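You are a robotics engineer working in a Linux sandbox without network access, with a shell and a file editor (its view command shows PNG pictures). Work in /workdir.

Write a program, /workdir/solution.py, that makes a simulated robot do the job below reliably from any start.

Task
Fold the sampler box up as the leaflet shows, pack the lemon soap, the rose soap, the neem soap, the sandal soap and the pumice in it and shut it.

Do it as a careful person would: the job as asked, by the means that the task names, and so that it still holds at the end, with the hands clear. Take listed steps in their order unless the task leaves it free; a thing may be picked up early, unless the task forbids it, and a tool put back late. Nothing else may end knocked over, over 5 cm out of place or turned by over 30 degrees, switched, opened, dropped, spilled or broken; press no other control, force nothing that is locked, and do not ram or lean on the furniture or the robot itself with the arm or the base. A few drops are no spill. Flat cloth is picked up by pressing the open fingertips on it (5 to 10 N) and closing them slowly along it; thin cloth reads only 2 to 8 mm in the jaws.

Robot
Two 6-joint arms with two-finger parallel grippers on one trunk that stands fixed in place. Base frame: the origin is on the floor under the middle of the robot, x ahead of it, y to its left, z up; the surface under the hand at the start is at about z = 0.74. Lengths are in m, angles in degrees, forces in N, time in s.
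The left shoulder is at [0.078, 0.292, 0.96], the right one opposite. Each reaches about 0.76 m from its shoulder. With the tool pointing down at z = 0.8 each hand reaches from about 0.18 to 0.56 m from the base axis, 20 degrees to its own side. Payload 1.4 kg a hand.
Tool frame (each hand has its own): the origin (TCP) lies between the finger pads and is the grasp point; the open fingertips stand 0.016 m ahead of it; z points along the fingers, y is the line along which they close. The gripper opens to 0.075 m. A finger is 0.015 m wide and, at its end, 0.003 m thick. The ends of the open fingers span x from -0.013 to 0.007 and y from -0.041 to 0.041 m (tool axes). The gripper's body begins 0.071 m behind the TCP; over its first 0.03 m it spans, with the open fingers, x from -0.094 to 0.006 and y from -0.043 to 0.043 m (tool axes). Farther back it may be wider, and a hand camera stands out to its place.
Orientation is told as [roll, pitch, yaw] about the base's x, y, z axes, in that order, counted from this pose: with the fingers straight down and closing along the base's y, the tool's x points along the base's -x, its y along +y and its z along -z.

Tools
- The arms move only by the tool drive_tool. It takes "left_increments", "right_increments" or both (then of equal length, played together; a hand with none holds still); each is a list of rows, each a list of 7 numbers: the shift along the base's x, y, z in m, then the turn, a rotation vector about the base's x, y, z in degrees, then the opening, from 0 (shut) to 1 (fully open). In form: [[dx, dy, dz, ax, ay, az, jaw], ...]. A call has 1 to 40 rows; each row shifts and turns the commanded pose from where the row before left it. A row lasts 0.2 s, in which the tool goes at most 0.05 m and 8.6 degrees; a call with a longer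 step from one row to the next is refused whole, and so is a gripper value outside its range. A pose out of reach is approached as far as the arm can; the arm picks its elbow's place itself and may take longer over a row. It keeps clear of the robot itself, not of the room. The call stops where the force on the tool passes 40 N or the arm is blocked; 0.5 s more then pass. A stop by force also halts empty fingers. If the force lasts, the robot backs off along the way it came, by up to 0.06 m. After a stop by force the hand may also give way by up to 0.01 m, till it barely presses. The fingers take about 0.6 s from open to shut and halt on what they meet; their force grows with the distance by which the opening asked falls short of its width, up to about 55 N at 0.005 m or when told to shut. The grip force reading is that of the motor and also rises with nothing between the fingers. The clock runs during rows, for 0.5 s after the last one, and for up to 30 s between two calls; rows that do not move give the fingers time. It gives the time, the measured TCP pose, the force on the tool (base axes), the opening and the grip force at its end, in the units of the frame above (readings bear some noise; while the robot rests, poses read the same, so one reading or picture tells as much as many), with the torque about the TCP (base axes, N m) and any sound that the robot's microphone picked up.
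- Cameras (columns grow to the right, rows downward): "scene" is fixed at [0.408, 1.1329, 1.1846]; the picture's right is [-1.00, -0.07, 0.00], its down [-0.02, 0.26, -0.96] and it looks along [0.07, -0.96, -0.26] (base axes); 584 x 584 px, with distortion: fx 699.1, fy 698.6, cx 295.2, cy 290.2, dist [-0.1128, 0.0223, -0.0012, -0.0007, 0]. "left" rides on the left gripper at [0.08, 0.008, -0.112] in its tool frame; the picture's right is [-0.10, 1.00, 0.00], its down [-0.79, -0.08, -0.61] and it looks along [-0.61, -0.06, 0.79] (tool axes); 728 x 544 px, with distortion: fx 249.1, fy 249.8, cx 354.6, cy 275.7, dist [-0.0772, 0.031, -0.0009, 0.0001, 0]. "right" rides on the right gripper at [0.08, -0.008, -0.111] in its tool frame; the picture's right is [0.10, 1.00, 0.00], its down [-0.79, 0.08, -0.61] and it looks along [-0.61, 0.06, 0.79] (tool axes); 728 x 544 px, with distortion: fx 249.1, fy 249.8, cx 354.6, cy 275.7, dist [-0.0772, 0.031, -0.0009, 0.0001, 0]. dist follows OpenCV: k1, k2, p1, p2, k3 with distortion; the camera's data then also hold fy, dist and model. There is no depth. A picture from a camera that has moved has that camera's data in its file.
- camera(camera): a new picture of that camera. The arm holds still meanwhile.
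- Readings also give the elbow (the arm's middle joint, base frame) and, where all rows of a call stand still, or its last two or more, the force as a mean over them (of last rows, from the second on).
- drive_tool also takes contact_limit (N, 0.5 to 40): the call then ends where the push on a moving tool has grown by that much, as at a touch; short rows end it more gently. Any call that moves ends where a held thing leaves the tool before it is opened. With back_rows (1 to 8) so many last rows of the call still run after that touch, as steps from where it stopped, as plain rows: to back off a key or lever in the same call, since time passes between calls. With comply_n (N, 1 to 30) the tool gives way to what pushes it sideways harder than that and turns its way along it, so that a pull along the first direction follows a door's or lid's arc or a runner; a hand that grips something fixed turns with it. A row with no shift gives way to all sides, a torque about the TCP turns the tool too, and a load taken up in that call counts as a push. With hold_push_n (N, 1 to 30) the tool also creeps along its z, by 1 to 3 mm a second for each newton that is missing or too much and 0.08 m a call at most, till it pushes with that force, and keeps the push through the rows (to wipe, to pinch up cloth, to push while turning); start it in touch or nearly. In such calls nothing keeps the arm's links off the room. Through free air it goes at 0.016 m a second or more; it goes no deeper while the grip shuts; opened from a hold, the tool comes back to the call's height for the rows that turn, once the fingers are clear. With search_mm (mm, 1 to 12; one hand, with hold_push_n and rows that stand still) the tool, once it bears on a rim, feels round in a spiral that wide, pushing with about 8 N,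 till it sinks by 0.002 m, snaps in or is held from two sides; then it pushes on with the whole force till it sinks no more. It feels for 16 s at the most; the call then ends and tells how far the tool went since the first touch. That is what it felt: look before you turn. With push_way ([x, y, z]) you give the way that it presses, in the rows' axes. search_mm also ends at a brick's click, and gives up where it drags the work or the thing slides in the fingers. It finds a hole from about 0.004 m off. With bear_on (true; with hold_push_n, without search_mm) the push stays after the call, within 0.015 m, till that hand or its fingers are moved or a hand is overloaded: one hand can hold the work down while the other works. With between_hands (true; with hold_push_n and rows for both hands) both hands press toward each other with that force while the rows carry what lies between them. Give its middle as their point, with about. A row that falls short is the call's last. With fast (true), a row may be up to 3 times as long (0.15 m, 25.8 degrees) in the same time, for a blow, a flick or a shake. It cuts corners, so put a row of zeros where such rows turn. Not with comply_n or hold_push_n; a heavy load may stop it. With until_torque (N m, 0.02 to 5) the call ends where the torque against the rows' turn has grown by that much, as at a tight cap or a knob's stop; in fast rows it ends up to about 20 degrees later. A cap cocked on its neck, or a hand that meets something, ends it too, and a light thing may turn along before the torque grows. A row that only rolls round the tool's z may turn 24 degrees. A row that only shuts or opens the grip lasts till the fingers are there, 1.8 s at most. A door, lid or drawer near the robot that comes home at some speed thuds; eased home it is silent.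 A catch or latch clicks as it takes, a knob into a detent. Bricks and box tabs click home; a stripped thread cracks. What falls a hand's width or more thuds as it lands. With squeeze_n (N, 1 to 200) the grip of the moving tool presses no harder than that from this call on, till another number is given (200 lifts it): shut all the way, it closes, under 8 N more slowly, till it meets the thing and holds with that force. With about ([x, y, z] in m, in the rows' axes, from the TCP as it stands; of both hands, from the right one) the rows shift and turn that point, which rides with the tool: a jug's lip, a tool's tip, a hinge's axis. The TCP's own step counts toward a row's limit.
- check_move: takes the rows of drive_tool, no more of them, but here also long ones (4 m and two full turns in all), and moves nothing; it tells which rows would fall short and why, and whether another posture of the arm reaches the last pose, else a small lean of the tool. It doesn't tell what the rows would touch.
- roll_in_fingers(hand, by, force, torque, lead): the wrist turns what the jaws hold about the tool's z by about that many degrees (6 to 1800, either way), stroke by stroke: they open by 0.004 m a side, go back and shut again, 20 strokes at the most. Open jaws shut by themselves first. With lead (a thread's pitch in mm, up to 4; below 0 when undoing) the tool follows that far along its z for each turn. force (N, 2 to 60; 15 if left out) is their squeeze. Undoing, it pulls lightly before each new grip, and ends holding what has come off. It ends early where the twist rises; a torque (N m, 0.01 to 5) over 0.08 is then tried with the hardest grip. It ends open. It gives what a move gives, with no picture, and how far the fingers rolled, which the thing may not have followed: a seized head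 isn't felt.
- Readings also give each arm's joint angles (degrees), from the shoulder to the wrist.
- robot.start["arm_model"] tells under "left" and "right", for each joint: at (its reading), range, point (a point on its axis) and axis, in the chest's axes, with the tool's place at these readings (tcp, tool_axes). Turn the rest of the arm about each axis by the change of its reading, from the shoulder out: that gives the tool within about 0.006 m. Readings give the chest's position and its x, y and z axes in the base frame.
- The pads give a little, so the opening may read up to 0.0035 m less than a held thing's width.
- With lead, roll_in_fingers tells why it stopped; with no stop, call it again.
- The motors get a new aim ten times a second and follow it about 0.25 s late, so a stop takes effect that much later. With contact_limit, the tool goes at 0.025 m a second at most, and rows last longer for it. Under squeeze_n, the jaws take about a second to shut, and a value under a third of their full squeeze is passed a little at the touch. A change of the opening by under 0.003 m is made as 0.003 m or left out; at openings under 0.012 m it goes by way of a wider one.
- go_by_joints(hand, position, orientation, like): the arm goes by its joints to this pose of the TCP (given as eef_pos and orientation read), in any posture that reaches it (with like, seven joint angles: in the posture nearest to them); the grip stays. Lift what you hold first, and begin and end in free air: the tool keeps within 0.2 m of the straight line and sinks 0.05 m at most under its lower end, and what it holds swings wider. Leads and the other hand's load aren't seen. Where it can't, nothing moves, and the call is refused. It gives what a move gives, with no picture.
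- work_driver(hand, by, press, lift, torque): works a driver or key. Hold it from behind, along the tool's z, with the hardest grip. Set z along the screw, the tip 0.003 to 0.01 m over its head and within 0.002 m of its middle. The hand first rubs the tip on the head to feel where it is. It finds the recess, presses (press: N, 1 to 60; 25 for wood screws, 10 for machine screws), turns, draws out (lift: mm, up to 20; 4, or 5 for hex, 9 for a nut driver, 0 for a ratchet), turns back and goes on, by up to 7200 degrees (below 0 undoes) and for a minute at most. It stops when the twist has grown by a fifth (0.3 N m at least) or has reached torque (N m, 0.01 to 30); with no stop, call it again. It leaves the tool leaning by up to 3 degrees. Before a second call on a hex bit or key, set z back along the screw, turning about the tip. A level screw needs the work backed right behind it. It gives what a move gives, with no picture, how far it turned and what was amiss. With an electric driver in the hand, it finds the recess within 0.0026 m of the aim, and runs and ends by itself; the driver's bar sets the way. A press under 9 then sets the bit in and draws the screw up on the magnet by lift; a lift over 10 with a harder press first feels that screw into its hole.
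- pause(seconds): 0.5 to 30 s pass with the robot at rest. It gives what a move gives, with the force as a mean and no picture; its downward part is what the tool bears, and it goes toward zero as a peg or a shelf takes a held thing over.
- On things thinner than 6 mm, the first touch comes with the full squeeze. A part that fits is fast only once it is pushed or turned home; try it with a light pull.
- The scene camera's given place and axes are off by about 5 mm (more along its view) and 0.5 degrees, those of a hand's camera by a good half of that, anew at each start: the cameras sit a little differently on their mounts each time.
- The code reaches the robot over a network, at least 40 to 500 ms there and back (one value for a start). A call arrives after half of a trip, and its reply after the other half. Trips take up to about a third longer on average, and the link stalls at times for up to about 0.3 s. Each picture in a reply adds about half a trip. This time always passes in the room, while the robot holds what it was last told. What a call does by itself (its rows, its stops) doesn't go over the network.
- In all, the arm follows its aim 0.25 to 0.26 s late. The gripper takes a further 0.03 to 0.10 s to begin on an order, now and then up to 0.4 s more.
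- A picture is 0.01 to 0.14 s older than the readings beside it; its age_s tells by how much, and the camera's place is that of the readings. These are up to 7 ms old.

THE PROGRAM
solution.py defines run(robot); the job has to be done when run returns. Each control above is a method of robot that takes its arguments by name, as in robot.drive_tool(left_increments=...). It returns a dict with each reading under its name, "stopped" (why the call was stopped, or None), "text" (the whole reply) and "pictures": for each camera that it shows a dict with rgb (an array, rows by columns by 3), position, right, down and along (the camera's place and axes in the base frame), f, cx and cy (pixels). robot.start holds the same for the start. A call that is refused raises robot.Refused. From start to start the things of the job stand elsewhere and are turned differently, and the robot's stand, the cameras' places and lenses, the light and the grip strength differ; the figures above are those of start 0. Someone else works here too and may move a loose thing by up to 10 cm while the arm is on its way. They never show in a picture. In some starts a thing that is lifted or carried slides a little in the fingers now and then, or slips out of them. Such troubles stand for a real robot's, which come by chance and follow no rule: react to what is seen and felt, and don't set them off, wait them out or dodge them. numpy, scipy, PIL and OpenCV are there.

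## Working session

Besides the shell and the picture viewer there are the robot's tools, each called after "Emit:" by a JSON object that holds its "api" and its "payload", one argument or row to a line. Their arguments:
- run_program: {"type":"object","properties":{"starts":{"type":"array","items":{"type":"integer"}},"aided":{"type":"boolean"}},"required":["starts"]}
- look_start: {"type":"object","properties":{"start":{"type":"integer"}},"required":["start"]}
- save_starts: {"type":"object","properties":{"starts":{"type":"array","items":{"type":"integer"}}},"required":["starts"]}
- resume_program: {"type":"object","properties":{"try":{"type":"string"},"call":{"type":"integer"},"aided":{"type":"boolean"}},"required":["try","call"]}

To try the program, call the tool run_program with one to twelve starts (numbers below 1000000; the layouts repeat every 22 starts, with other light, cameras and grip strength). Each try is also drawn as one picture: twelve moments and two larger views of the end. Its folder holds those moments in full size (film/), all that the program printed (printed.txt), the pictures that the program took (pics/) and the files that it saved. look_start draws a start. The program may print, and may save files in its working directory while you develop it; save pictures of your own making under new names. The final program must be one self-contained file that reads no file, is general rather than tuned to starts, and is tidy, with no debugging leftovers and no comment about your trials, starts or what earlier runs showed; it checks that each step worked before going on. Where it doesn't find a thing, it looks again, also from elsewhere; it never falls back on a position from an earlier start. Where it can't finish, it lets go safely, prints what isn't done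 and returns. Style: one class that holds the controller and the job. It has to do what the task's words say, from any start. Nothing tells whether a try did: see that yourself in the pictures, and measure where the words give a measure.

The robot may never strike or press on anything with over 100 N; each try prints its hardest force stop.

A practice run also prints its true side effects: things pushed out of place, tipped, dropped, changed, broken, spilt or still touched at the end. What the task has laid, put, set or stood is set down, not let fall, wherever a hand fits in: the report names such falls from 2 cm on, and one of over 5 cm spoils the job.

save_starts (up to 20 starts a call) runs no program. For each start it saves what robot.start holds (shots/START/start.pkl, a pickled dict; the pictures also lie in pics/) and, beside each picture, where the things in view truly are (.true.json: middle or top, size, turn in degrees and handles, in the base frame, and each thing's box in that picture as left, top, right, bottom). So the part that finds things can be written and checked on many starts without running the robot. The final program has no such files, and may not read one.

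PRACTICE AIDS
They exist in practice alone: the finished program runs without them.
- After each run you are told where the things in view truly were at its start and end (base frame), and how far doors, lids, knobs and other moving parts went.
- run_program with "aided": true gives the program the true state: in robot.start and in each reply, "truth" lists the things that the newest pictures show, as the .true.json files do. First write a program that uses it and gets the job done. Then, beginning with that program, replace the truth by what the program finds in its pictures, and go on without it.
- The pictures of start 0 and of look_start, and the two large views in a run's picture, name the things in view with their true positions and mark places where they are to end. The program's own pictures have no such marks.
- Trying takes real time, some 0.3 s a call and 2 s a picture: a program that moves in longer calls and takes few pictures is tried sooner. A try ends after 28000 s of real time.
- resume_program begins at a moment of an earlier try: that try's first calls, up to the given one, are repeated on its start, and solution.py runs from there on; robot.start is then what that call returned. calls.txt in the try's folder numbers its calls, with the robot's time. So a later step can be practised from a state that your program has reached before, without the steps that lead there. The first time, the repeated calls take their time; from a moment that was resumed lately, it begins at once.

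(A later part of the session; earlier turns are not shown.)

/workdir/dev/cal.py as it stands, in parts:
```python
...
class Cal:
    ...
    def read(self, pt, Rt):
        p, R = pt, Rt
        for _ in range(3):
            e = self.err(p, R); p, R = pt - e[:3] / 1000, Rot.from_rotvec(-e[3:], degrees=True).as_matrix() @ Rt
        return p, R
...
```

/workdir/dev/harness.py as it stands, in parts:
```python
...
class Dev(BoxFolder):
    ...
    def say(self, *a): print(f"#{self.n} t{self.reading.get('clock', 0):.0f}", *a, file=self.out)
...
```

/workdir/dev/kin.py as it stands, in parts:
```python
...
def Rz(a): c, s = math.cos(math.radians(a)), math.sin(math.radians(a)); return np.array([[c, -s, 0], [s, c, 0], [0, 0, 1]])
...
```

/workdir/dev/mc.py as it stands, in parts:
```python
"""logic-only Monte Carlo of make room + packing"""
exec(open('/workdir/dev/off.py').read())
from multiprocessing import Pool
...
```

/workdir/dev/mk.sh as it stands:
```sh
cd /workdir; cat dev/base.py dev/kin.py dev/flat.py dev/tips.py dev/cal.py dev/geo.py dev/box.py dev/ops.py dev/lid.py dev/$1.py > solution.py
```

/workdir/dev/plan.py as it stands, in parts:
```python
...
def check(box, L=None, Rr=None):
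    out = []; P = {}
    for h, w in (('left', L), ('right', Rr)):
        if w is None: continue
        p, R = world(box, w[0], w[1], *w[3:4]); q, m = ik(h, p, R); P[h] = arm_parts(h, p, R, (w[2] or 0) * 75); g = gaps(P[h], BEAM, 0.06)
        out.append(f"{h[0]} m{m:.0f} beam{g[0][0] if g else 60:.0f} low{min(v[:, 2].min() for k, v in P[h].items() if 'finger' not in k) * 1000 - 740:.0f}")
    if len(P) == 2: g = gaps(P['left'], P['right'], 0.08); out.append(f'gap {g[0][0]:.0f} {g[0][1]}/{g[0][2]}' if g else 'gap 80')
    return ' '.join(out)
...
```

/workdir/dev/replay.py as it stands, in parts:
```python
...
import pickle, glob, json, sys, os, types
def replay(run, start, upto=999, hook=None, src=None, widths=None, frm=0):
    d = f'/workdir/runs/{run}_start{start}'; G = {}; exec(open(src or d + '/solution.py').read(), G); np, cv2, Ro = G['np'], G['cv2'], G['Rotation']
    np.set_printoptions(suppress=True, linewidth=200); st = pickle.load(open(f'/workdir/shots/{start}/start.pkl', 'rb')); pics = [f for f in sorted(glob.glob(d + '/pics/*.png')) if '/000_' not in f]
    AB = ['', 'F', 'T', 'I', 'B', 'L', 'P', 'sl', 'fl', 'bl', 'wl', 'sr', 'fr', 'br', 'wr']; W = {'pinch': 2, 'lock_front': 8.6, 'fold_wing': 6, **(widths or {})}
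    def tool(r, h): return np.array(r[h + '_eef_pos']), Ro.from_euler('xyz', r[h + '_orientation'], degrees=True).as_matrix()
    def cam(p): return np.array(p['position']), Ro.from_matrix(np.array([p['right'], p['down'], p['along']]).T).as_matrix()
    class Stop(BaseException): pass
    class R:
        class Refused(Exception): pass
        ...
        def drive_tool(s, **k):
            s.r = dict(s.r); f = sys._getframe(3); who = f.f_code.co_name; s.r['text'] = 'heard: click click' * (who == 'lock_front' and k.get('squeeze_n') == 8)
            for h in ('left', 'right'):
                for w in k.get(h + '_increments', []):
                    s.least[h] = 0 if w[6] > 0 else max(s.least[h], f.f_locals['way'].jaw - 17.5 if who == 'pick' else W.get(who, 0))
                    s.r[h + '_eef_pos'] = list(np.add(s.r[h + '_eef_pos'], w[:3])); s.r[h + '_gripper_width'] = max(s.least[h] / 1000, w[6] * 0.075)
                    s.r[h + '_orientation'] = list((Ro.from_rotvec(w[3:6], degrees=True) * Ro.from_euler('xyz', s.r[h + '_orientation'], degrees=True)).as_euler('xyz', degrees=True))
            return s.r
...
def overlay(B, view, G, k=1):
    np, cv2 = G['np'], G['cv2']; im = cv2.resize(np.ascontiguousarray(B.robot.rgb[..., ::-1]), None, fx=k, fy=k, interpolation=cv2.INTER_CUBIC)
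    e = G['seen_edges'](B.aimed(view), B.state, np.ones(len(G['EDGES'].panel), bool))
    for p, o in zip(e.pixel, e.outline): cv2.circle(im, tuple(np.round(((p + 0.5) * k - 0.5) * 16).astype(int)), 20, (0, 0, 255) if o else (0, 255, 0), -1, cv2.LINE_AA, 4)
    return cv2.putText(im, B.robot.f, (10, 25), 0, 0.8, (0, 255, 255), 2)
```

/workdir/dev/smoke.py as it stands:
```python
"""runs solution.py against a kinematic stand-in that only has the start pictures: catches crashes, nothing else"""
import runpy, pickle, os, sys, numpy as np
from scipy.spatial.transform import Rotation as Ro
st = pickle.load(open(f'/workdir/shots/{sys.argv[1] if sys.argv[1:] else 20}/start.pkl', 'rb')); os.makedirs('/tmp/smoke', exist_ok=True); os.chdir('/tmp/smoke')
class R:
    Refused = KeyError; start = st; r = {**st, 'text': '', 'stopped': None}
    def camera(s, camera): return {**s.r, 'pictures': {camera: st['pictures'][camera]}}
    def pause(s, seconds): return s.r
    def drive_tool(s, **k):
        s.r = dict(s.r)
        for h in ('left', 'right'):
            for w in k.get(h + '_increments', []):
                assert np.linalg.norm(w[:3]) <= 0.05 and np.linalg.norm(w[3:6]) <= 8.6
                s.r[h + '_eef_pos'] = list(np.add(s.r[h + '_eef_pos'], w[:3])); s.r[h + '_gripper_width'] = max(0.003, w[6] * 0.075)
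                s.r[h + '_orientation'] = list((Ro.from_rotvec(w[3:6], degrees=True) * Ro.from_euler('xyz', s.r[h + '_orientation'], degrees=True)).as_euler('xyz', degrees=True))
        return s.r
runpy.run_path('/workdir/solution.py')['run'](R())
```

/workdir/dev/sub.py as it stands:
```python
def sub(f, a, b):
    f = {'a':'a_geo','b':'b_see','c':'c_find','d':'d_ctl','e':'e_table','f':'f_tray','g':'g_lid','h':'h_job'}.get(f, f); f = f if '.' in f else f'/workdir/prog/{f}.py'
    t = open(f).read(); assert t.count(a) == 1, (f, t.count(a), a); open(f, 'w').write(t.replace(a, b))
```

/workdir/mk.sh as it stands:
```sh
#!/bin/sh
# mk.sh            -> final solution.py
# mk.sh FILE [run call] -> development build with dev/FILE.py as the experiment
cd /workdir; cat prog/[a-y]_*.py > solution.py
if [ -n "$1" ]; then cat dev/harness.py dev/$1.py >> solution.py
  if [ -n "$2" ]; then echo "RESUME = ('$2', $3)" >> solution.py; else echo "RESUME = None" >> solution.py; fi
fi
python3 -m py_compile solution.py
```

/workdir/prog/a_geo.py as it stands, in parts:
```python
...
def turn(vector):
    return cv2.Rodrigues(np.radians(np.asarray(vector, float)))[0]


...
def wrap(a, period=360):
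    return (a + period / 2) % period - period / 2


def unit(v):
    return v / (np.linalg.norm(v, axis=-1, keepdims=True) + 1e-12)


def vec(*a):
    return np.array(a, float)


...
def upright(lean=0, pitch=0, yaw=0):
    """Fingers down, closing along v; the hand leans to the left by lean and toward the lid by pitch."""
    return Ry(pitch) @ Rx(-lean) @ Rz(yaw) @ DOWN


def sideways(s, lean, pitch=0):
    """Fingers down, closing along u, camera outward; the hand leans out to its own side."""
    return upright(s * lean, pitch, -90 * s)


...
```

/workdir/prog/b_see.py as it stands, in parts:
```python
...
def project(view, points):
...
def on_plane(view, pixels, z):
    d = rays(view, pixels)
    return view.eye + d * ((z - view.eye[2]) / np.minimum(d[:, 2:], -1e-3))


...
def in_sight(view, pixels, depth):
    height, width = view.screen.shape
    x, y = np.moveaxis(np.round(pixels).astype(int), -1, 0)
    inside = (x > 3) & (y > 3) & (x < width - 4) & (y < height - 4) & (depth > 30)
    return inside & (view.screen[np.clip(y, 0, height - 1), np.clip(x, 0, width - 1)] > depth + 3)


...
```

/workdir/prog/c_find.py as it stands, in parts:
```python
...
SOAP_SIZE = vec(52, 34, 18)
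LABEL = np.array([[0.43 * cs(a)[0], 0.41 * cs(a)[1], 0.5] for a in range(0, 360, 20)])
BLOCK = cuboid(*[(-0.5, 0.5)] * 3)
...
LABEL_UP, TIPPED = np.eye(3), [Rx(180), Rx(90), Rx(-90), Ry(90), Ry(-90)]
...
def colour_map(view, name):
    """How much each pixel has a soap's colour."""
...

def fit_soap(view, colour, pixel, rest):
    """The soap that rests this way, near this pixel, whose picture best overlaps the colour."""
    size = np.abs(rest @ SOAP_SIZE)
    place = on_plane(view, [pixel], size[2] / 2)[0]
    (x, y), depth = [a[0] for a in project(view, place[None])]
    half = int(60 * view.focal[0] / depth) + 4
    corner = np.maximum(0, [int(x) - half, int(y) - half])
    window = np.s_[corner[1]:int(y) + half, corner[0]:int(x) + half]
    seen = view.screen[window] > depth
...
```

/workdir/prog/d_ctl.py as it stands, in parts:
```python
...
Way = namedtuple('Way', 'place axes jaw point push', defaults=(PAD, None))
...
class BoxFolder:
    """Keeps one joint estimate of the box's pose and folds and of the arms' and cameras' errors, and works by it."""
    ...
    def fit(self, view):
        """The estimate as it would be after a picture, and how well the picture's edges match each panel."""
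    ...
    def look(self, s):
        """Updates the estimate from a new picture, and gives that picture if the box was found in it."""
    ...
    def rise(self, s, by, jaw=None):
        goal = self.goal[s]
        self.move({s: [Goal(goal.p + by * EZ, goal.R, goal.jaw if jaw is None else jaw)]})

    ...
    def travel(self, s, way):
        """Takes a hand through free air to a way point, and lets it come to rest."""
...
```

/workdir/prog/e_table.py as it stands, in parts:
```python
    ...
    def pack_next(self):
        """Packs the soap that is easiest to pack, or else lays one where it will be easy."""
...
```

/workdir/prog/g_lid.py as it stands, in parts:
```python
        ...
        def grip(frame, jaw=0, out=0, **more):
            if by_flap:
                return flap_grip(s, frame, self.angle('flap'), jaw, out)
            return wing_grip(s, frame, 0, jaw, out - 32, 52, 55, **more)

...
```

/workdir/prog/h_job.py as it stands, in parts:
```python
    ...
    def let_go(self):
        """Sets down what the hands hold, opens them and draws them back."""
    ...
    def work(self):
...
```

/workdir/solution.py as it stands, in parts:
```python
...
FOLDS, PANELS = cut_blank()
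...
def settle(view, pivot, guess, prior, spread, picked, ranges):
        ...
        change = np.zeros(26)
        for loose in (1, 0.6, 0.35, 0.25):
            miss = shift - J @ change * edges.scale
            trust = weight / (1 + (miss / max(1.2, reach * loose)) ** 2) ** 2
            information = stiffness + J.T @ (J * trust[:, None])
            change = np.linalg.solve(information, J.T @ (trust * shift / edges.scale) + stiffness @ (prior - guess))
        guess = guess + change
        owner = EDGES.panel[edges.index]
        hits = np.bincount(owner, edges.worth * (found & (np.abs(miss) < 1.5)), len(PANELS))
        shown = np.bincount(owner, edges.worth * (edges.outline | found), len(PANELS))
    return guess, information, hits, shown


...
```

View /workdir/v/a.png

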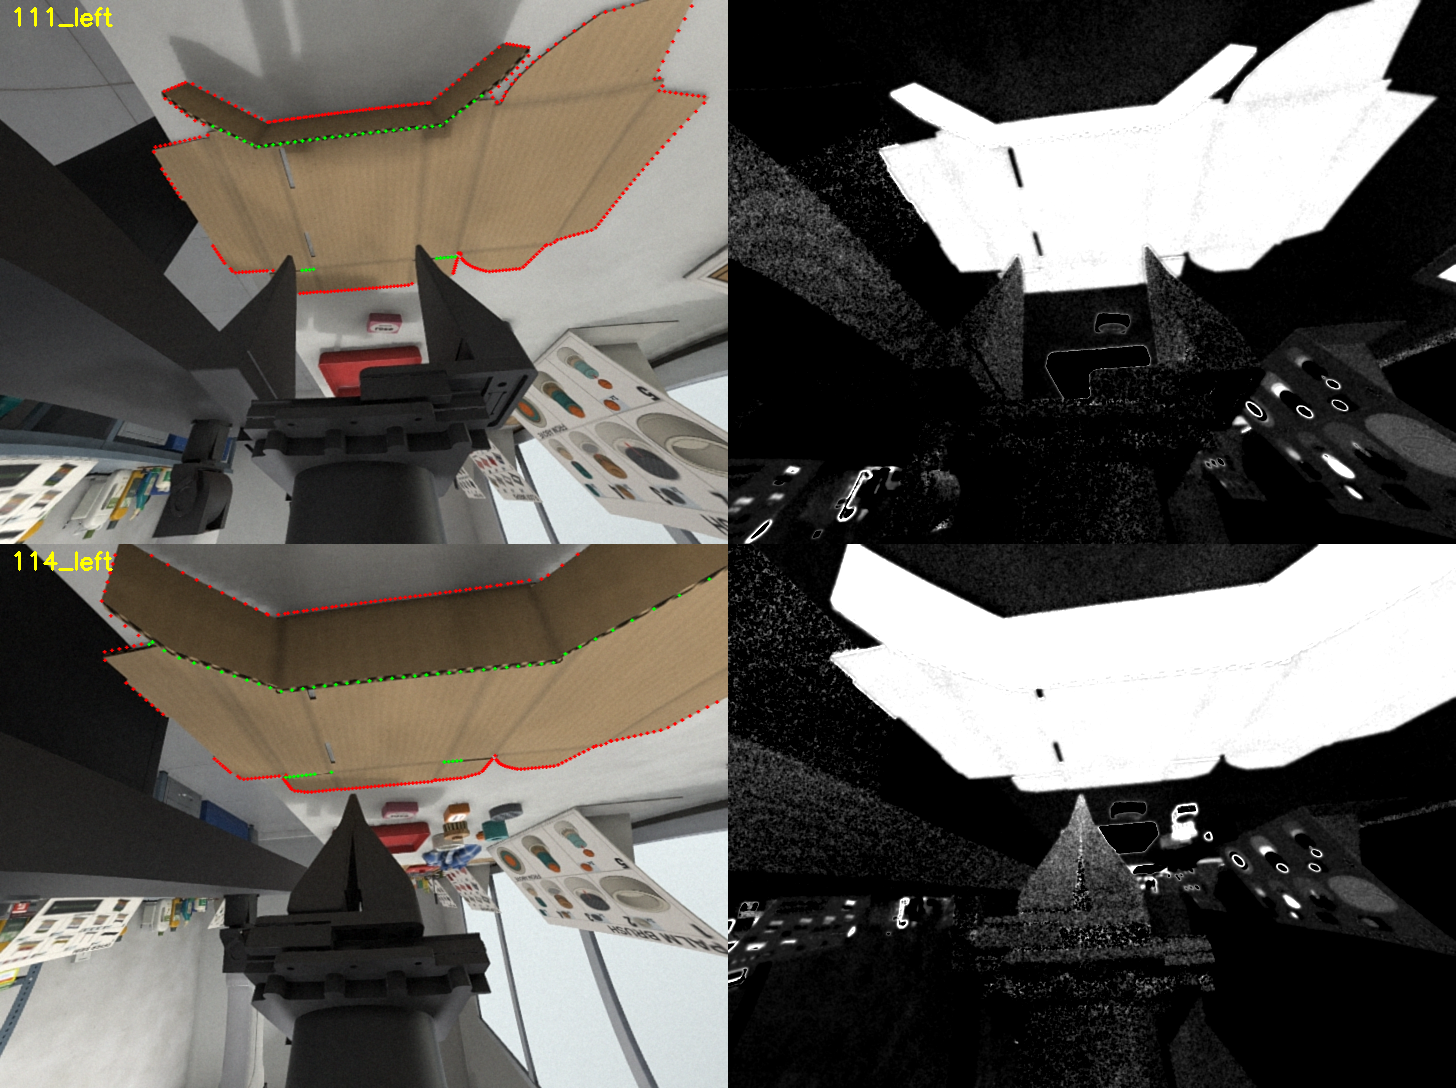

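```bash
cd /workdir && python3 - <<'E'
exec(open('/workdir/dev/sub.py').read())
sub('b',"(found & (np.abs(miss) < 1.5)), len(PANELS))","(found & (np.abs(miss) < np.maximum(1.5, edges.scale))), len(PANELS))")
sub('/workdir/dev/replay.py',"widths=None, frm=0):","widths=None, frm=0, slips=()):")
sub('/workdir/dev/replay.py',"            for h in ('left', 'right'):\n                for w in k","            s.r['stopped'] = None\n            if B.held and int(s.f[:3]) in slips: s.r['stopped'] = f\"stopped in row 1 ({G['HAND'][[*B.held][0]]} hand): the held thing left the tool\"; return s.r\n            for h in ('left', 'right'):\n                for w in k")
E
sh mk.sh; cat > /tmp/r.py <<'E'
import sys; sys.path.insert(0,'/workdir/dev')
from replay import *
B,G=replay('131','195',97,None,src='/workdir/solution.py',frm=78)
E
python3 /tmp/r.py | cut -c1-150;  ls runs/131_start200/pics/*.png | sed 's/.*\///;s/.png//' | tr '\n' ' '; cat prog/g_lid.py
```

```text
080_left raise_side 326/337 [368.1  29.3   0.    0.2   0.2  -4.2] sl91±0.4 fl-35±0.4 bl-33±0.3 FTI [ 1.  0. 29.]/[ 2.  0. 37.]
084_left grip_side 244/259 [368.8  30.2   0.1   0.2   0.3  -4.1] sl91±0.3 fl-34±0.3 bl-33±0.3 FTI [ 9.  0. 18.]/[10.  0. 25.]
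090_left raise_side 242/258 [360.   32.1  -0.1  -0.1   0.4  -0.3] sl90±0.3 fl-34±0.2 bl-32±0.3 FTI [ 8.  0. 14.]/[ 9.  0. 14.]
094_left hold_down 205/275 [358.5  31.5   0.   -0.    0.3  -0.4] sl90±0.2 fl-34±0.2 bl-32±0.3 FTI [ 2.  0. 25.]/[ 2.  0. 33.]
DIVERGED at 097_left right
000_left 000_right 000_scene 001_scene 002_left 003_right 004_scene 008_left 010_left 012_left 015_left 017_left 021_right 023_right 025_right 028_right 030_right 031_scene 033_right 044_right 048_left 059_left 063_right 073_right 074_scene 078_left 082_right 092_right 093_scene 097_left 101_right 111_right 115_left 121_left 122_left 123_left 126_left 130_right 136_right 139_left 143_right 148_right 152_left 155_right 161_right 164_left 168_right 173_right 177_left 180_right 186_right 189_left 192_right 198_right 202_right 206_left 225_left 228_left 232_right 251_right 254_right 259_left 272_left 275_left 281_right 295_right 298_left 302_right 308_left 321_left 325_right 330_right 334_left 340_right 353_right 356_left 360_right 371_left 375_right 382_left 397_right 408_left 412_right 422_left 427_right 434_left 439_right 442_right 450_left 461_right 470_right 478_right 481_right 486_left 495_left 503_left 513_left 517_right 519_right 525_right 530_right 533_left 539_left 544_left 546_left 553_left 558_left 560_left 566_left 571_left 574_right 580_right 586_right 590_left 595_right 603_left 621_left     # ------------------------------------------------------------ the lid

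    def lid(self):
        """The lid's crease and axes, in the box's axes, as they are estimated."""
        k = FOLDS.index('lid')
        R, origin = [a[k] for a in panel_frames(self.state)]
        return self.axes.T @ (origin + R @ PANELS[k].crease - self.origin), self.axes.T @ R

    def wing_in(self, s):
        return self.folded(('wing', s), 88)

    def lid_past(self, least):
        return self.sure('back') and self.folded('lid', least - self.angle('back'))

    def expect_lid(self, back, lid, sigma, tipped=0):
        """The tray and the lid have been put this way."""
        self.state[:3] = self.origin + self.axes @ (FRONT_EDGE - Ry(-tipped) @ FRONT_EDGE)
        self.doubt(4, 2, 1.5)
        self.state[2], self.state[4] = (FRONT_EDGE - Ry(-tipped) @ FRONT_EDGE)[2], -tipped
        self.expect('back', back, sigma)
        self.expect('lid', lid, sigma)

    def take_lid(self, s):
        """Tips the tray so that this hand can pinch the lid, and stands the lid upright."""
        back, lid = self.angle('back'), self.angle('lid')
        by_flap, tipped = self.angle('wing', s) > 15, np.clip(90 - back - lid, 0, 45)
        tipping = self.grip_side(-s, 'lid', 0, 17)
        self.move({-s: [tipping(a, 3) for a in np.linspace(0, tipped, 5)]})
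        self.expect_lid(back, lid, 3, tipped)

        def grip(frame, jaw=0, out=0, **more):
            if by_flap:
                return flap_grip(s, frame, self.angle('flap'), jaw, out)
            return wing_grip(s, frame, 0, jaw, out - 32, 52, 55, **more)

        low = np.clip(20 - back - lid, 0, 20)
        self.approach(s, grip(self.lid(), 60, 85, upright_by=low, under=low / 2))
        self.move({s: [grip(self.lid(), 60, upright_by=low, under=low / 2)]})
        back, lid, tipped = self.angle('back'), self.angle('lid'), -self.state[4]
        pinched, raised = max(back, 20 - lid), max(back, 48 - lid)
        self.expect('back', raised - 10, 22)
        self.expect('lid', lid + 10, 12)
        if pinched > back:
            self.move({s: [grip(lid_frame((back + pinched) / 2, lid, tipped), 25, upright_by=low / 2)]})
        self.pinch(s, grip(lid_frame(pinched, lid, tipped)))
        self.move({s: [grip(lid_frame(b, lid, tipped)) for b in np.linspace(pinched, raised, 4)]}, step=12)
        self.unpinch(-s)
        self.travel(-s, Way(vec(-20, -s * 200, 150), sideways(-s, 45, -10), 45))
        # While the back wall leans over the tray, its own crease bends rather than the lid's.
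        creasing = (min(90, 114 - tipped), 10, tipped), (90, 10, min(24, tipped)), (90, 10, 0), (90, 32, 0)
        path = [(raised, lid, tipped), *([(62, 28, 0)] if by_flap else creasing)]
        self.move({s: [grip(lid_frame(*row)) for leg in zip(path, path[1:]) for row in np.linspace(*leg, 4)[1:]]})
        if not by_flap:
            self.pause(3)
            self.move({s: [grip(lid_frame(80, 32)), grip(lid_frame(62, 28))]}, step=15)
        self.expect_lid(59, 30, 3)

    def fold_wing(self, s):
        """Turns a wing in between the fingers, then presses it flat to the lid and lets it spring back to upright."""
        start = self.angle('wing', s)
        if start < 45:
            self.approach(s, wing_grip(s, self.lid(), start, 45, 60))
            frame = self.lid()
            self.expect(('wing', s), 60, 25)
            self.move({s: [wing_grip(s, frame, start, 45)]})
            self.pinch(s, wing_grip(s, frame, start))
            self.move({s: [wing_grip(s, frame, a) for a in np.linspace(start, 105, 9)]})
            self.pause(3)
            self.move({s: [wing_grip(s, frame, 85), wing_grip(s, frame, 62)]}, swing=4)
            self.move({s: [wing_grip(s, frame, *row) for row in ((62, 30), (62, 30), (62, 30, 45), (30, 30, 70))]})
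            self.expect_lid(self.angle('back'), self.angle('lid'), 3)

        def finger(v, n, jaw, force=(0, 0)):
            R = Ry(90) @ sideways(s, 60)
            return on(frame, Way(vec(62, s * v, n), R, jaw, vec(-5, np.sign(R[2, 1]) * jaw / 2, 16),
                                 vec(0, s * force[0], force[1])))

        def face(a, jaw=55, force=0, over=0):
            c, n = cs(a)
            return finger(77 + 28 * c + 1.5 * n, 28 * n + (over - 1.5) * c, jaw, (-force * n, force * c))

        frame = self.lid()
        self.approach(s, finger(135, 22, 55))
        frame = self.lid()
        self.expect(('wing', s), 101, 20)
        self.move({s: [finger(99, 22, 55)]})
        self.move({s: [face(62, 55, 2, 6), face(75, 55, 2, 8), face(90, 55, 2), face(105, 55, 3), face(120, 50, 3),
                       finger(55, 22, 42, (-3, 0)), finger(49, 19, 35, (-2, 0))]}, step=6)
        self.move({s: [finger(49, 13, 21), finger(49, 4, 0)]}, step=4, squeeze_n=200)
        self.pause(4)
        pressed = 4 < self.width(s) < 11
        self.move({s: [finger(52, 11, 16), finger(57, 17, 31), face(125, 45)]}, step=4)
        self.move({s: [face(a, 50) for a in (115, 105, 95, 85)]}, step=3)
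        self.move({s: [finger(100, 28, 55), finger(140, 28, 55)]})
        self.expect(('wing', s), *((101, 3) if pressed else (60, 20)))
        self.expect_lid(self.angle('back'), self.angle('lid'), 3)
        self.look(s)

    def hand_over(self, s):
        """This hand takes the lid by its flap, and the other lets go."""
        self.approach(s, flap_grip(s, self.lid(), 0, 40, 65))
        frame = self.lid()
        self.move({s: [flap_grip(s, frame, 0, 40)]})
        self.pinch(s, flap_grip(s, frame))
        self.move({-s: [wing_grip(-s, frame, 0, jaw, out, 52, 55) for jaw, out in ((30, -32), (30, -32), (30, 55))]})
        self.expect_lid(self.angle('back'), self.angle('lid'), 3)

    def fold_flap(self, s):
        """Turns the flap in between the fingers while the other hand backs the lid, and lets the lid lean back."""
        def frame(t):
            return lid_frame(back + (38 - back) * t, lid + (22 - lid) * t)

        def backing(t, force=0, up=34, v=55, off=1.5):
            R = Ry(90) @ sideways(-s, 57)
            return on(frame(t), Way(vec(up, -s * v, -off), R, 55, vec(-5, -np.sign(R[2, 1]) * 27.5, 16), force * EZ))

        back, lid, start = self.angle('back'), self.angle('lid'), self.angle('flap')
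        self.travel(-s, backing(0, 0, 45, 135, 8))
        self.move({-s: [backing(0, 0, 40, 110, 8), backing(0, off=8)]})
        self.expect('flap', 57, 20)
        steps = np.linspace(0, 1, 9)[1:]
        self.move({s: [flap_grip(s, frame(t), start + (104 - start) * t) for t in steps],
                   -s: [backing(t, 1.2) for t in steps]})
        self.pause(3)
        self.move({s: [flap_grip(s, frame(1), 85), flap_grip(s, frame(1), 64)], -s: [backing(1)]}, swing=4)
        self.move({s: [flap_grip(s, frame(1), 64, 30, out) for out in (0, 0, 60)]})
        self.move({-s: [backing(1, off=8), backing(1, 0, 55, 135, 8)]})
        self.expect_lid(38, 20, 6)

    def fold_lid(self):
        """Stands the back wall up, then folds the wings and the flap in; one hand holds the lid all the while."""
        near, far = -self.far, self.far
        if self.wing_in(near):
            self.take_lid(near)
        else:
            self.take_lid(far)
            self.repeat(lambda: self.wing_in(near), lambda: self.fold_wing(near))
            self.hand_over(near)
        self.repeat(lambda: self.wing_in(far), lambda: self.fold_wing(far))
        self.fold_flap(near)
        for s in SIDES:
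            self.expect(('wing', s), 100, 7)
        self.inspect(far)

    def shut_lid(self):
        """One hand brings the lid over by its flap and steers that inside; the other holds the lid, then the box."""
        s, tips = self.far, finger_points(0, length=0)

        def pushing(R, place, normal, force, off):
            lead = foremost(tips @ R.T, normal) * (1, 0, 1)
            return Way(place - (1.5 + off) * normal - lead, R, 0, TIP, force * normal)

        def on_flap(back, lid, flap, force=0, off=0):
            crease, L = lid_frame(back, lid)
            F, r = L @ Ry(-flap), np.interp(back + lid, (60, 110), (27, 17))
            return pushing(sideways(s, 45, -12), crease + L @ (119.2, s * 12, 0) + r * F[:, 0], F[:, 2], force, off)

        def on_lid(back, lid, force=0, off=0):
            crease, L = lid_frame(back, lid)
            return pushing(sideways(-s, 58, -3), crease + L @ (92, -s * 50, 0), L[:, 2], force, off)

        def fork(lid, flap, inward=0, down=0, up=0, front=None):
            crease, L = lid_frame(89, lid)
            rear = crease + L @ (78, 0, -1.5)
            front = crease + L @ (119.2 * EX + Ry(-flap) @ (27, 0, -1.5)) if front is None else vec(front, 0, 55)
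            span = rear - front
            R = sideways(s, 45, -math.degrees(math.atan2(span[2], span[0])))
            return Way((front + rear) / 2 + (0, s * 25, up), R, min(75, np.linalg.norm(span)), vec(4, 0, 16),
                       (inward, 0, -down))

        def stop(u, z=38, force=0):
            return Way(vec(u, s * 15, z), sideways(-s, 42, 18), 0, TIP, (-force, 0, 0))

        def angles():
            return vec(self.angle('back'), self.angle('lid'), self.angle('flap'))

        self.park(-s)
        self.approach(s, shifted(on_flap(*angles(), off=12), 0, s * 100, 20))
        end = np.maximum(angles() + (0, 0, 8), (74, 42, 0))
        self.move({s: [on_flap(*angles(), off=10)]})
        rows = np.linspace(angles(), end, 9)
        self.move({s: [on_flap(*row, min(1, 0.35 * i)) for i, row in enumerate(rows)]}, step=12)
        self.expect_lid(*end[:2], 10)
        self.expect('flap', end[2], 4)
        self.approach(-s, shifted(on_lid(*end[:2], off=12), 20, -s * 100, 0))
        back, lid, flap = angles()
        if back + lid < 100:
            raise RuntimeError('the lid has slipped from the finger')
        # A stiff lid crease is bent from above, by the flap: a push on the lid would slide the box.
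        if back - lid > 50:
            self.servo({s: [on_flap(*row, flap, 1.5) for row in np.linspace((back, lid), (89, 55), 6)[1:]]}, step=8)
            back, lid = 89, 55
        taken = min(back + 3, 89), lid + 4
        self.move({-s: [on_lid(back, lid, off=30), on_lid(back, lid, off=12), on_lid(back, lid, 0.3)]}, step=20)
        self.move({-s: [on_lid(*taken, 1)], s: [on_flap(back, lid, flap, off=14)]}, step=5)
        self.servo({-s: [on_lid(*row, 1.2) for row in np.linspace(taken, (89, 61), 4)]}, step=8)
        self.expect_lid(88, 60, 10)
        self.expect('flap', end[2] - 8, 4)
        self.approach(s, fork(63, 56, up=35))
        if angles()[:2].sum() < 135:
            raise RuntimeError('the lid has slipped from the finger')
        self.move({s: [fork(63, 56, up=8)]})
        self.move({s: [fork(63, 56, -0.5, 1)]}, step=4)
        self.move({-s: [on_lid(89, 61, off=12), stop(100, 85), stop(88)]})
        self.move({-s: [stop(72, force=0.5)]}, step=6)
        self.expect('lid', 88, 18)
        self.expect('back', 88, 10)
        self.expect('flap', 85, 15)
        self.servo({s: [fork(63, 68, 0.2, 1), fork(64, 80, 1, 1), fork(64, 96, 2, 1), fork(65, 112, 3.2, 1)],
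                    -s: [stop(71, force=force) for force in (0.8, 1.4, 2.3, 3.3)]}, step=4)
        self.move({s: [fork(69, 112, 3.2, 1.5), fork(73, 110, 3.2, 1.5), fork(78, 0, 3.2, 3, front=-52)],
                   -s: [stop(71, force=3.3)]}, step=3)
        self.move({s: [fork(80, 0, 1.5, 3.5, front=-58), fork(82, 0, 0, 3.5, front=-63)],
                   -s: [stop(71, force=1.5)]}, step=1.5)
        self.move({s: [fork(86, 0, 0, 3, front=-69), fork(90, 0, 0, 4, front=-73)]}, step=3)
        self.pause(4)
        self.move({-s: [stop(74), stop(90)]}, step=5)
        self.move({s: [fork(90, 0, front=-74), fork(90, 0, up=15, front=-74)]}, step=3)
        self.rise(s, 70)
        self.rise(-s, 90)
        self.doubt(5, 3)
        self.inspect(s)
```

```bash
cd /workdir && cat > /tmp/r.py <<'E'
import sys; sys.path.insert(0,'/workdir/dev')
from replay import *
import replay as rp
ims=[]
def hook(B,v,G,before):
    if not hasattr(B,'wrapped'):
        B.wrapped=1; old=B.learn
        def learn(view):
            ok=old(view); B.lv=view
            if not ok and int(B.robot.f[:3])>400: print('   rejected',view.fit.hits.round(),view.fit.shown.round(),view.fit.surprise,view.fit.state[:20].round())
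            return ok
        B.learn=learn
    if v is None and int(B.robot.f[:3])>400:
        st=B.state; B.state=B.lv.fit.state; G['cv2'].imwrite('/workdir/v/a.png',overlay(B,B.lv,G,1.5)); B.state=st
B,G=replay('131','200',500,hook,frm=400,slips=(63,82))
E
timeout 570 python3 /tmp/r.py | sed 's/sl[0-9].*br[0-9]*±[0-9.]*//' | cut -c1-330
```

```text
Trouble while trying to make room: stopped in row 1 (right hand): the held thing left the tool
Trouble while trying to make room: stopped in row 1 (right hand): the held thing left the tool
408_left lock_front 274/288 [384.7 -85.4  -0.2  -0.1   0.4  -0.8] F90±0.5 T81±1.5 I99±1.5 B3±0.6 L2±0.6  FTI [29. 18.  0.]/[31. 20.  0.]
412_right grip_side 220/237 [385.  -85.1  -0.3  -0.1   0.3  -0.9] F90±0.5 T81±1.5 I99±1.5 B3±0.5 L2±0.5  FTI [31.  0.  0.]/[31.  0.  0.]
422_left crease_wall 237/259 [385.5 -86.6  -0.8  -0.6  -0.1  -0.7] F89±0.5 T81±1.5 I99±1.5 B14±1.4 L5±1.5  FTI [29. 21.  0.]/[30. 21.  0.]
427_right grip_side 208/216 [385.4 -86.3  -1.   -0.3  -0.1  -0.5] F89±0.4 T81±1.5 I99±1.5 B16±1.0 L4±1.1  FTI [36. 32.  0.]/[36. 32.  0.]
   rejected [2. 5. 0. 0. 1. 0. 0. 8. 0. 0. 1. 0. 0. 0. 5.] [48. 11.  3.  3. 33.  9. 15. 49.  0. 13. 21.  8.  0.  3. 26.] 21.863382649091697 [349. -82.  46.   2. -42.   9.  89.  81.  99.  13.   7.  -0.  90.  90.  88.   0.  92.  90.  90.   0.]
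   rejected [ 2.  1.  1.  0.  1.  0.  0.  1.  0.  0. 19.  2.  0.  7.  6.] [27. 25. 14.  0. 16.  6. 26. 25.  0.  0. 30. 12.  0.  7. 19.] 19.72732684956701 [ 333. -178.   -0.   -0.    0.  -17.   89.   81.   99.   20.   10.   -0.   90.   90.   88.    0.   92.   90.   90.    0.]
434_left take_lid LOST [349.5 -85.   46.6   0.  -45.    0. ] F89±0.4 T81±1.5 I99±1.5 B14±3.0 L5±3.0  None
Trouble while trying to fold the lid: the box is not to be seen
439_right achieve 264/294 [336.2 -91.6  -1.8   0.1  -1.3  -1. ] F89±0.3 T81±1.5 I99±1.5 B17±1.3  FTI [38. 27.  0.]/[38. 27.  0.]
442_right grip_side 210/217 [336.3 -91.7  -1.5   0.2  -1.   -0.8] F89±0.3 T81±1.5 I99±1.5 B17±1.0  FTI [36. 32.  0.]/[36. 32.  0.]
450_left take_lid 306/343 [346.1 -89.9  46.2   0.7 -43.4  -1.4] F90±0.3 T81±1.5 I99±1.5 B16±0.6  FTI [13.  8.  8.]/[13.  8.  8.]
461_right fold_wing 214/245 [364.1 -84.3   0.   -0.7   0.3  -1.3] F90±0.3 T81±1.4 I99±1.5 B62±0.6 L30±0.8  FTI [31. 19. 13.]/[31. 19. 13.]
470_right fold_wing 232/252 [365.4 -88.6   1.   -0.7  -0.1  -2.3] F90±0.3 T81±1.4 I99±1.5 B65±0.5 L25±0.6  wr55±2.0 FTI [35. 23. 22.]/[35. 23. 22.]
478_right <lambda> 232/277 [366.  -85.5   0.5  -0.6  -0.   -2. ] F90±0.3 T80±1.3 I99±1.5 B65±0.6 L25±0.6  wr101±1.3 FTI [33. 21. 20.]/[33. 21. 20.]
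481_right hand_over 190/217 [366.1 -85.4   0.4  -0.7   0.   -1.8] F90±0.2 T80±1.3 I99±1.5 B65±0.5 L26±0.5  wr100±1.1 FTI [39. 30.  2.]/[39. 30.  2.]
486_left fold_wing 291/313 [365.6 -86.9   0.6  -0.8  -1.1  -2.6] F90±0.2 T80±1.3 I99±1.5 B65±0.6 L23±0.7  wr100±1.1 FTI [33. 22.  1.]/[33. 22.  1.]
495_left fold_wing 237/256 [363.8 -85.   -0.   -0.5  -0.4  -2.2] F90±0.2 T80±1.3 I99±1.5 B67±0.7 L21±0.8  wr100±1.1 FTI [37. 24. 22.]/[37. 24. 24.]
```

View /workdir/v/a.png

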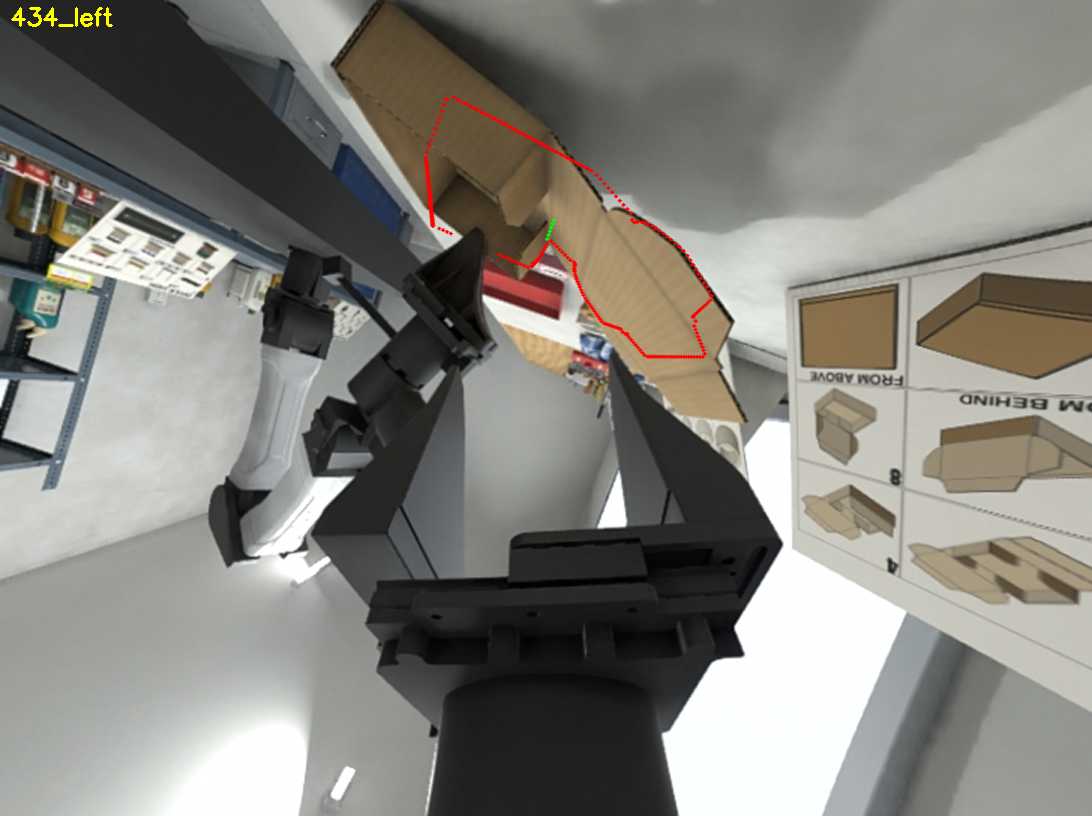

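```bash
cd /workdir; python3 - <<'E'
exec(open('/workdir/dev/sub.py').read())
t=open('/workdir/prog/c_find.py').read()
i=t.index('def fit_soap(')
t=t[:i]+'''def fit_soap(view, colour, pixel, rest, propped=False):
    """The soap that rests this way, near this pixel, whose picture best overlaps the colour.

    A propped soap may lie aslant and off the table."""
    place = on_plane(view, [pixel], np.abs(rest[2]) @ SOAP_SIZE / 2)[0]
    (x, y), depth = [a[0] for a in project(view, place[None])]
    half = int(60 * view.focal[0] / depth) + 4
    corner = np.maximum(0, [int(x) - half, int(y) - half])
    window = np.s_[corner[1]:int(y) + half, corner[0]:int(x) + half]
    seen = view.screen[window] > depth
    patch = colour[window] * seen
    shape, toward_eye = np.vstack([BLOCK * (SOAP_SIZE - 1.2), LABEL * SOAP_SIZE]), unit(view.eye - place)

    def posed(guess):
        nearer, *slant = guess[3:] if len(guess) > 3 else (0, 0, 0)
        return vec(*guess[:2], place[2]) + 2 * nearer * toward_eye, 2 * guess[2], turn(3 * vec(*slant, 0)) @ rest

    def overlap(guess, label=True):
        middle, yaw, slant = posed(guess)
        R = Rz(yaw) @ slant
        pixels = np.round((project(view, middle + shape @ R.T)[0] - corner + 0.5) * 48 - 8).astype(np.int32)
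        drawn = np.zeros(3 * np.array(patch.shape), np.uint8)
        cv2.fillConvexPoly(drawn, cv2.convexHull(pixels[:8]), 255, cv2.LINE_8, 4)
        if label and (view.eye - middle) @ R[:, 2] > SOAP_SIZE[2] / 2:
            cv2.fillConvexPoly(drawn, pixels[8:], 0, cv2.LINE_8, 4)
        drawn = cv2.resize(drawn, patch.shape[::-1], interpolation=cv2.INTER_AREA) * seen / 255
        return 1 - np.abs(drawn - patch).sum() / (drawn.sum() + patch.sum() + 1)

    def improved(guess, step, tries):
        simplex = guess + step * np.eye(len(guess) + 1, len(guess), -1)
        options = dict(initial_simplex=simplex, maxfev=tries, xatol=0.2, fatol=1e-3)
        return minimize(lambda g: -overlap(g), guess, method='Nelder-Mead', options=options).x

    best = improved(max((improved(vec(*place[:2], yaw / 2), 7, 20) for yaw in (0, 45, 90, 135)), key=overlap), 3, 70)
    if propped:
        best = improved(max((improved(np.r_[best, 0, 0, 0], step, 150) for step in (6, -6)), key=overlap), 2, 150)
    middle, yaw, slant = posed(best)
    soap = SimpleNamespace(place=middle, yaw=wrap(yaw, 180), size=np.abs(slant) @ SOAP_SIZE, match=overlap(best),
                           blur=depth / view.focal[0])
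    showing = in_sight(view, *project(view, middle + shape @ (Rz(yaw) @ slant).T))
    soap.whole = showing.all()
    soap.likely = soap.whole and soap.match > 0.83
    if rest is LABEL_UP:
        soap.likely = showing[8:].mean() > 0.7 and soap.match > max(0.68, overlap(best, False))
    return soap


def soaps_in(view, name, propped=False):
    """What may be the soap of this name, told by its colour, its size and its pale label; the likeliest first."""
    colour = colour_map(view, name)
    mask = cv2.morphologyEx((colour > 0.8).astype(np.uint8), cv2.MORPH_OPEN, np.ones((2, 2)))
    found = []
    for outline in cv2.findContours(cv2.dilate(mask, np.ones((3, 3))), cv2.RETR_EXTERNAL, cv2.CHAIN_APPROX_SIMPLE)[0]:
        pixel = (outline[:, 0].min(0) + outline[:, 0].max(0)) / 2
        place = on_plane(view, [pixel], 9)[0]
        area = cv2.contourArea(cv2.convexHull(outline))
        true_area = area * ((place - view.eye) @ view.axes[:, 2] / view.focal[0]) ** 2
        if area > 60 and 400 < true_area < 7000 and 100 < place[0] < 850 and abs(place[1]) < 560:
            fits = [fit_soap(view, colour, pixel, LABEL_UP, propped)]
            if fits[0].match < 0.78 and fits[0].blur < 2.2:
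                fits += [fit_soap(view, colour, pixel, rest, propped) for rest in TIPPED]
            found += fits
    return sorted(found, key=lambda soap: soap.likely + soap.match, reverse=True)


'''
open('/workdir/prog/c_find.py','w').write(t)
E
cat > dev/x15.py <<'E'
"""data: drop soaps near/into the box and take pictures from several poses (no recovery)"""
def experiment(D):
    try: D.work()
    except Stop: pass
    D.check(); rng = np.random.default_rng(int(D.state[0] * 1000) % 9999)
    def put(grip, way, in_box=False):
        if not in_box or len(D.packed) < 2: return BoxFolder.put(D, grip, way, in_box)
        s = grip.s; u, v = rng.uniform(-60, 50), s * rng.choice([rng.uniform(0, 65), rng.uniform(60, 100)])
        D.travel(s, way._replace(place=vec(u, v, 78), jaw=0, axes=Rz(rng.uniform(-20, 20)) @ way.axes)); D.rise(s, 0, 75); del D.held[s]; D.rise(s, 30); D.pause(1)
        D.say('DROP', grip.name, u, v)
        for h, w in ((s, Way(vec(25, 0, 95), upright(0, -5), 75)), (s, Way(vec(u * 0.5, s * 30, 110), sideways(s, 10), 75)), (s, Way(vec(25, v, 95), upright(0, -5), 75))):
            D.travel(h, w); D.look(h); D.say('TRUE', D.ts.get(grip.name))
        D.packed[grip.name] = (len(D.packed), 0, False); D.nudged[grip.name] = 9
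    D.put = put
    for _ in range(12):
        try:
            if len(D.packed) < 5: D.pack_next()
        except RuntimeError as e: D.say('TROUBLE', e); D.let_go()
experiment.stop = 'pack'
E
sh mk.sh x15 && python3 dev/smoke.py | tail -3; nproc
```

```text
Trouble while trying to make room: the fingers missed the pumice
Trouble while trying to make room: the fingers missed the pumice
Not done: make room; fold the left side up; fold the right side up; fold the left back ear in; fold the right back ear in; fold the left front ear in; fold the right front ear in; crease the front wall; lock the front wall; crease the back wall; fold the lid; pack the soaps and the pumice; shut the lid; press the lid home
2
```

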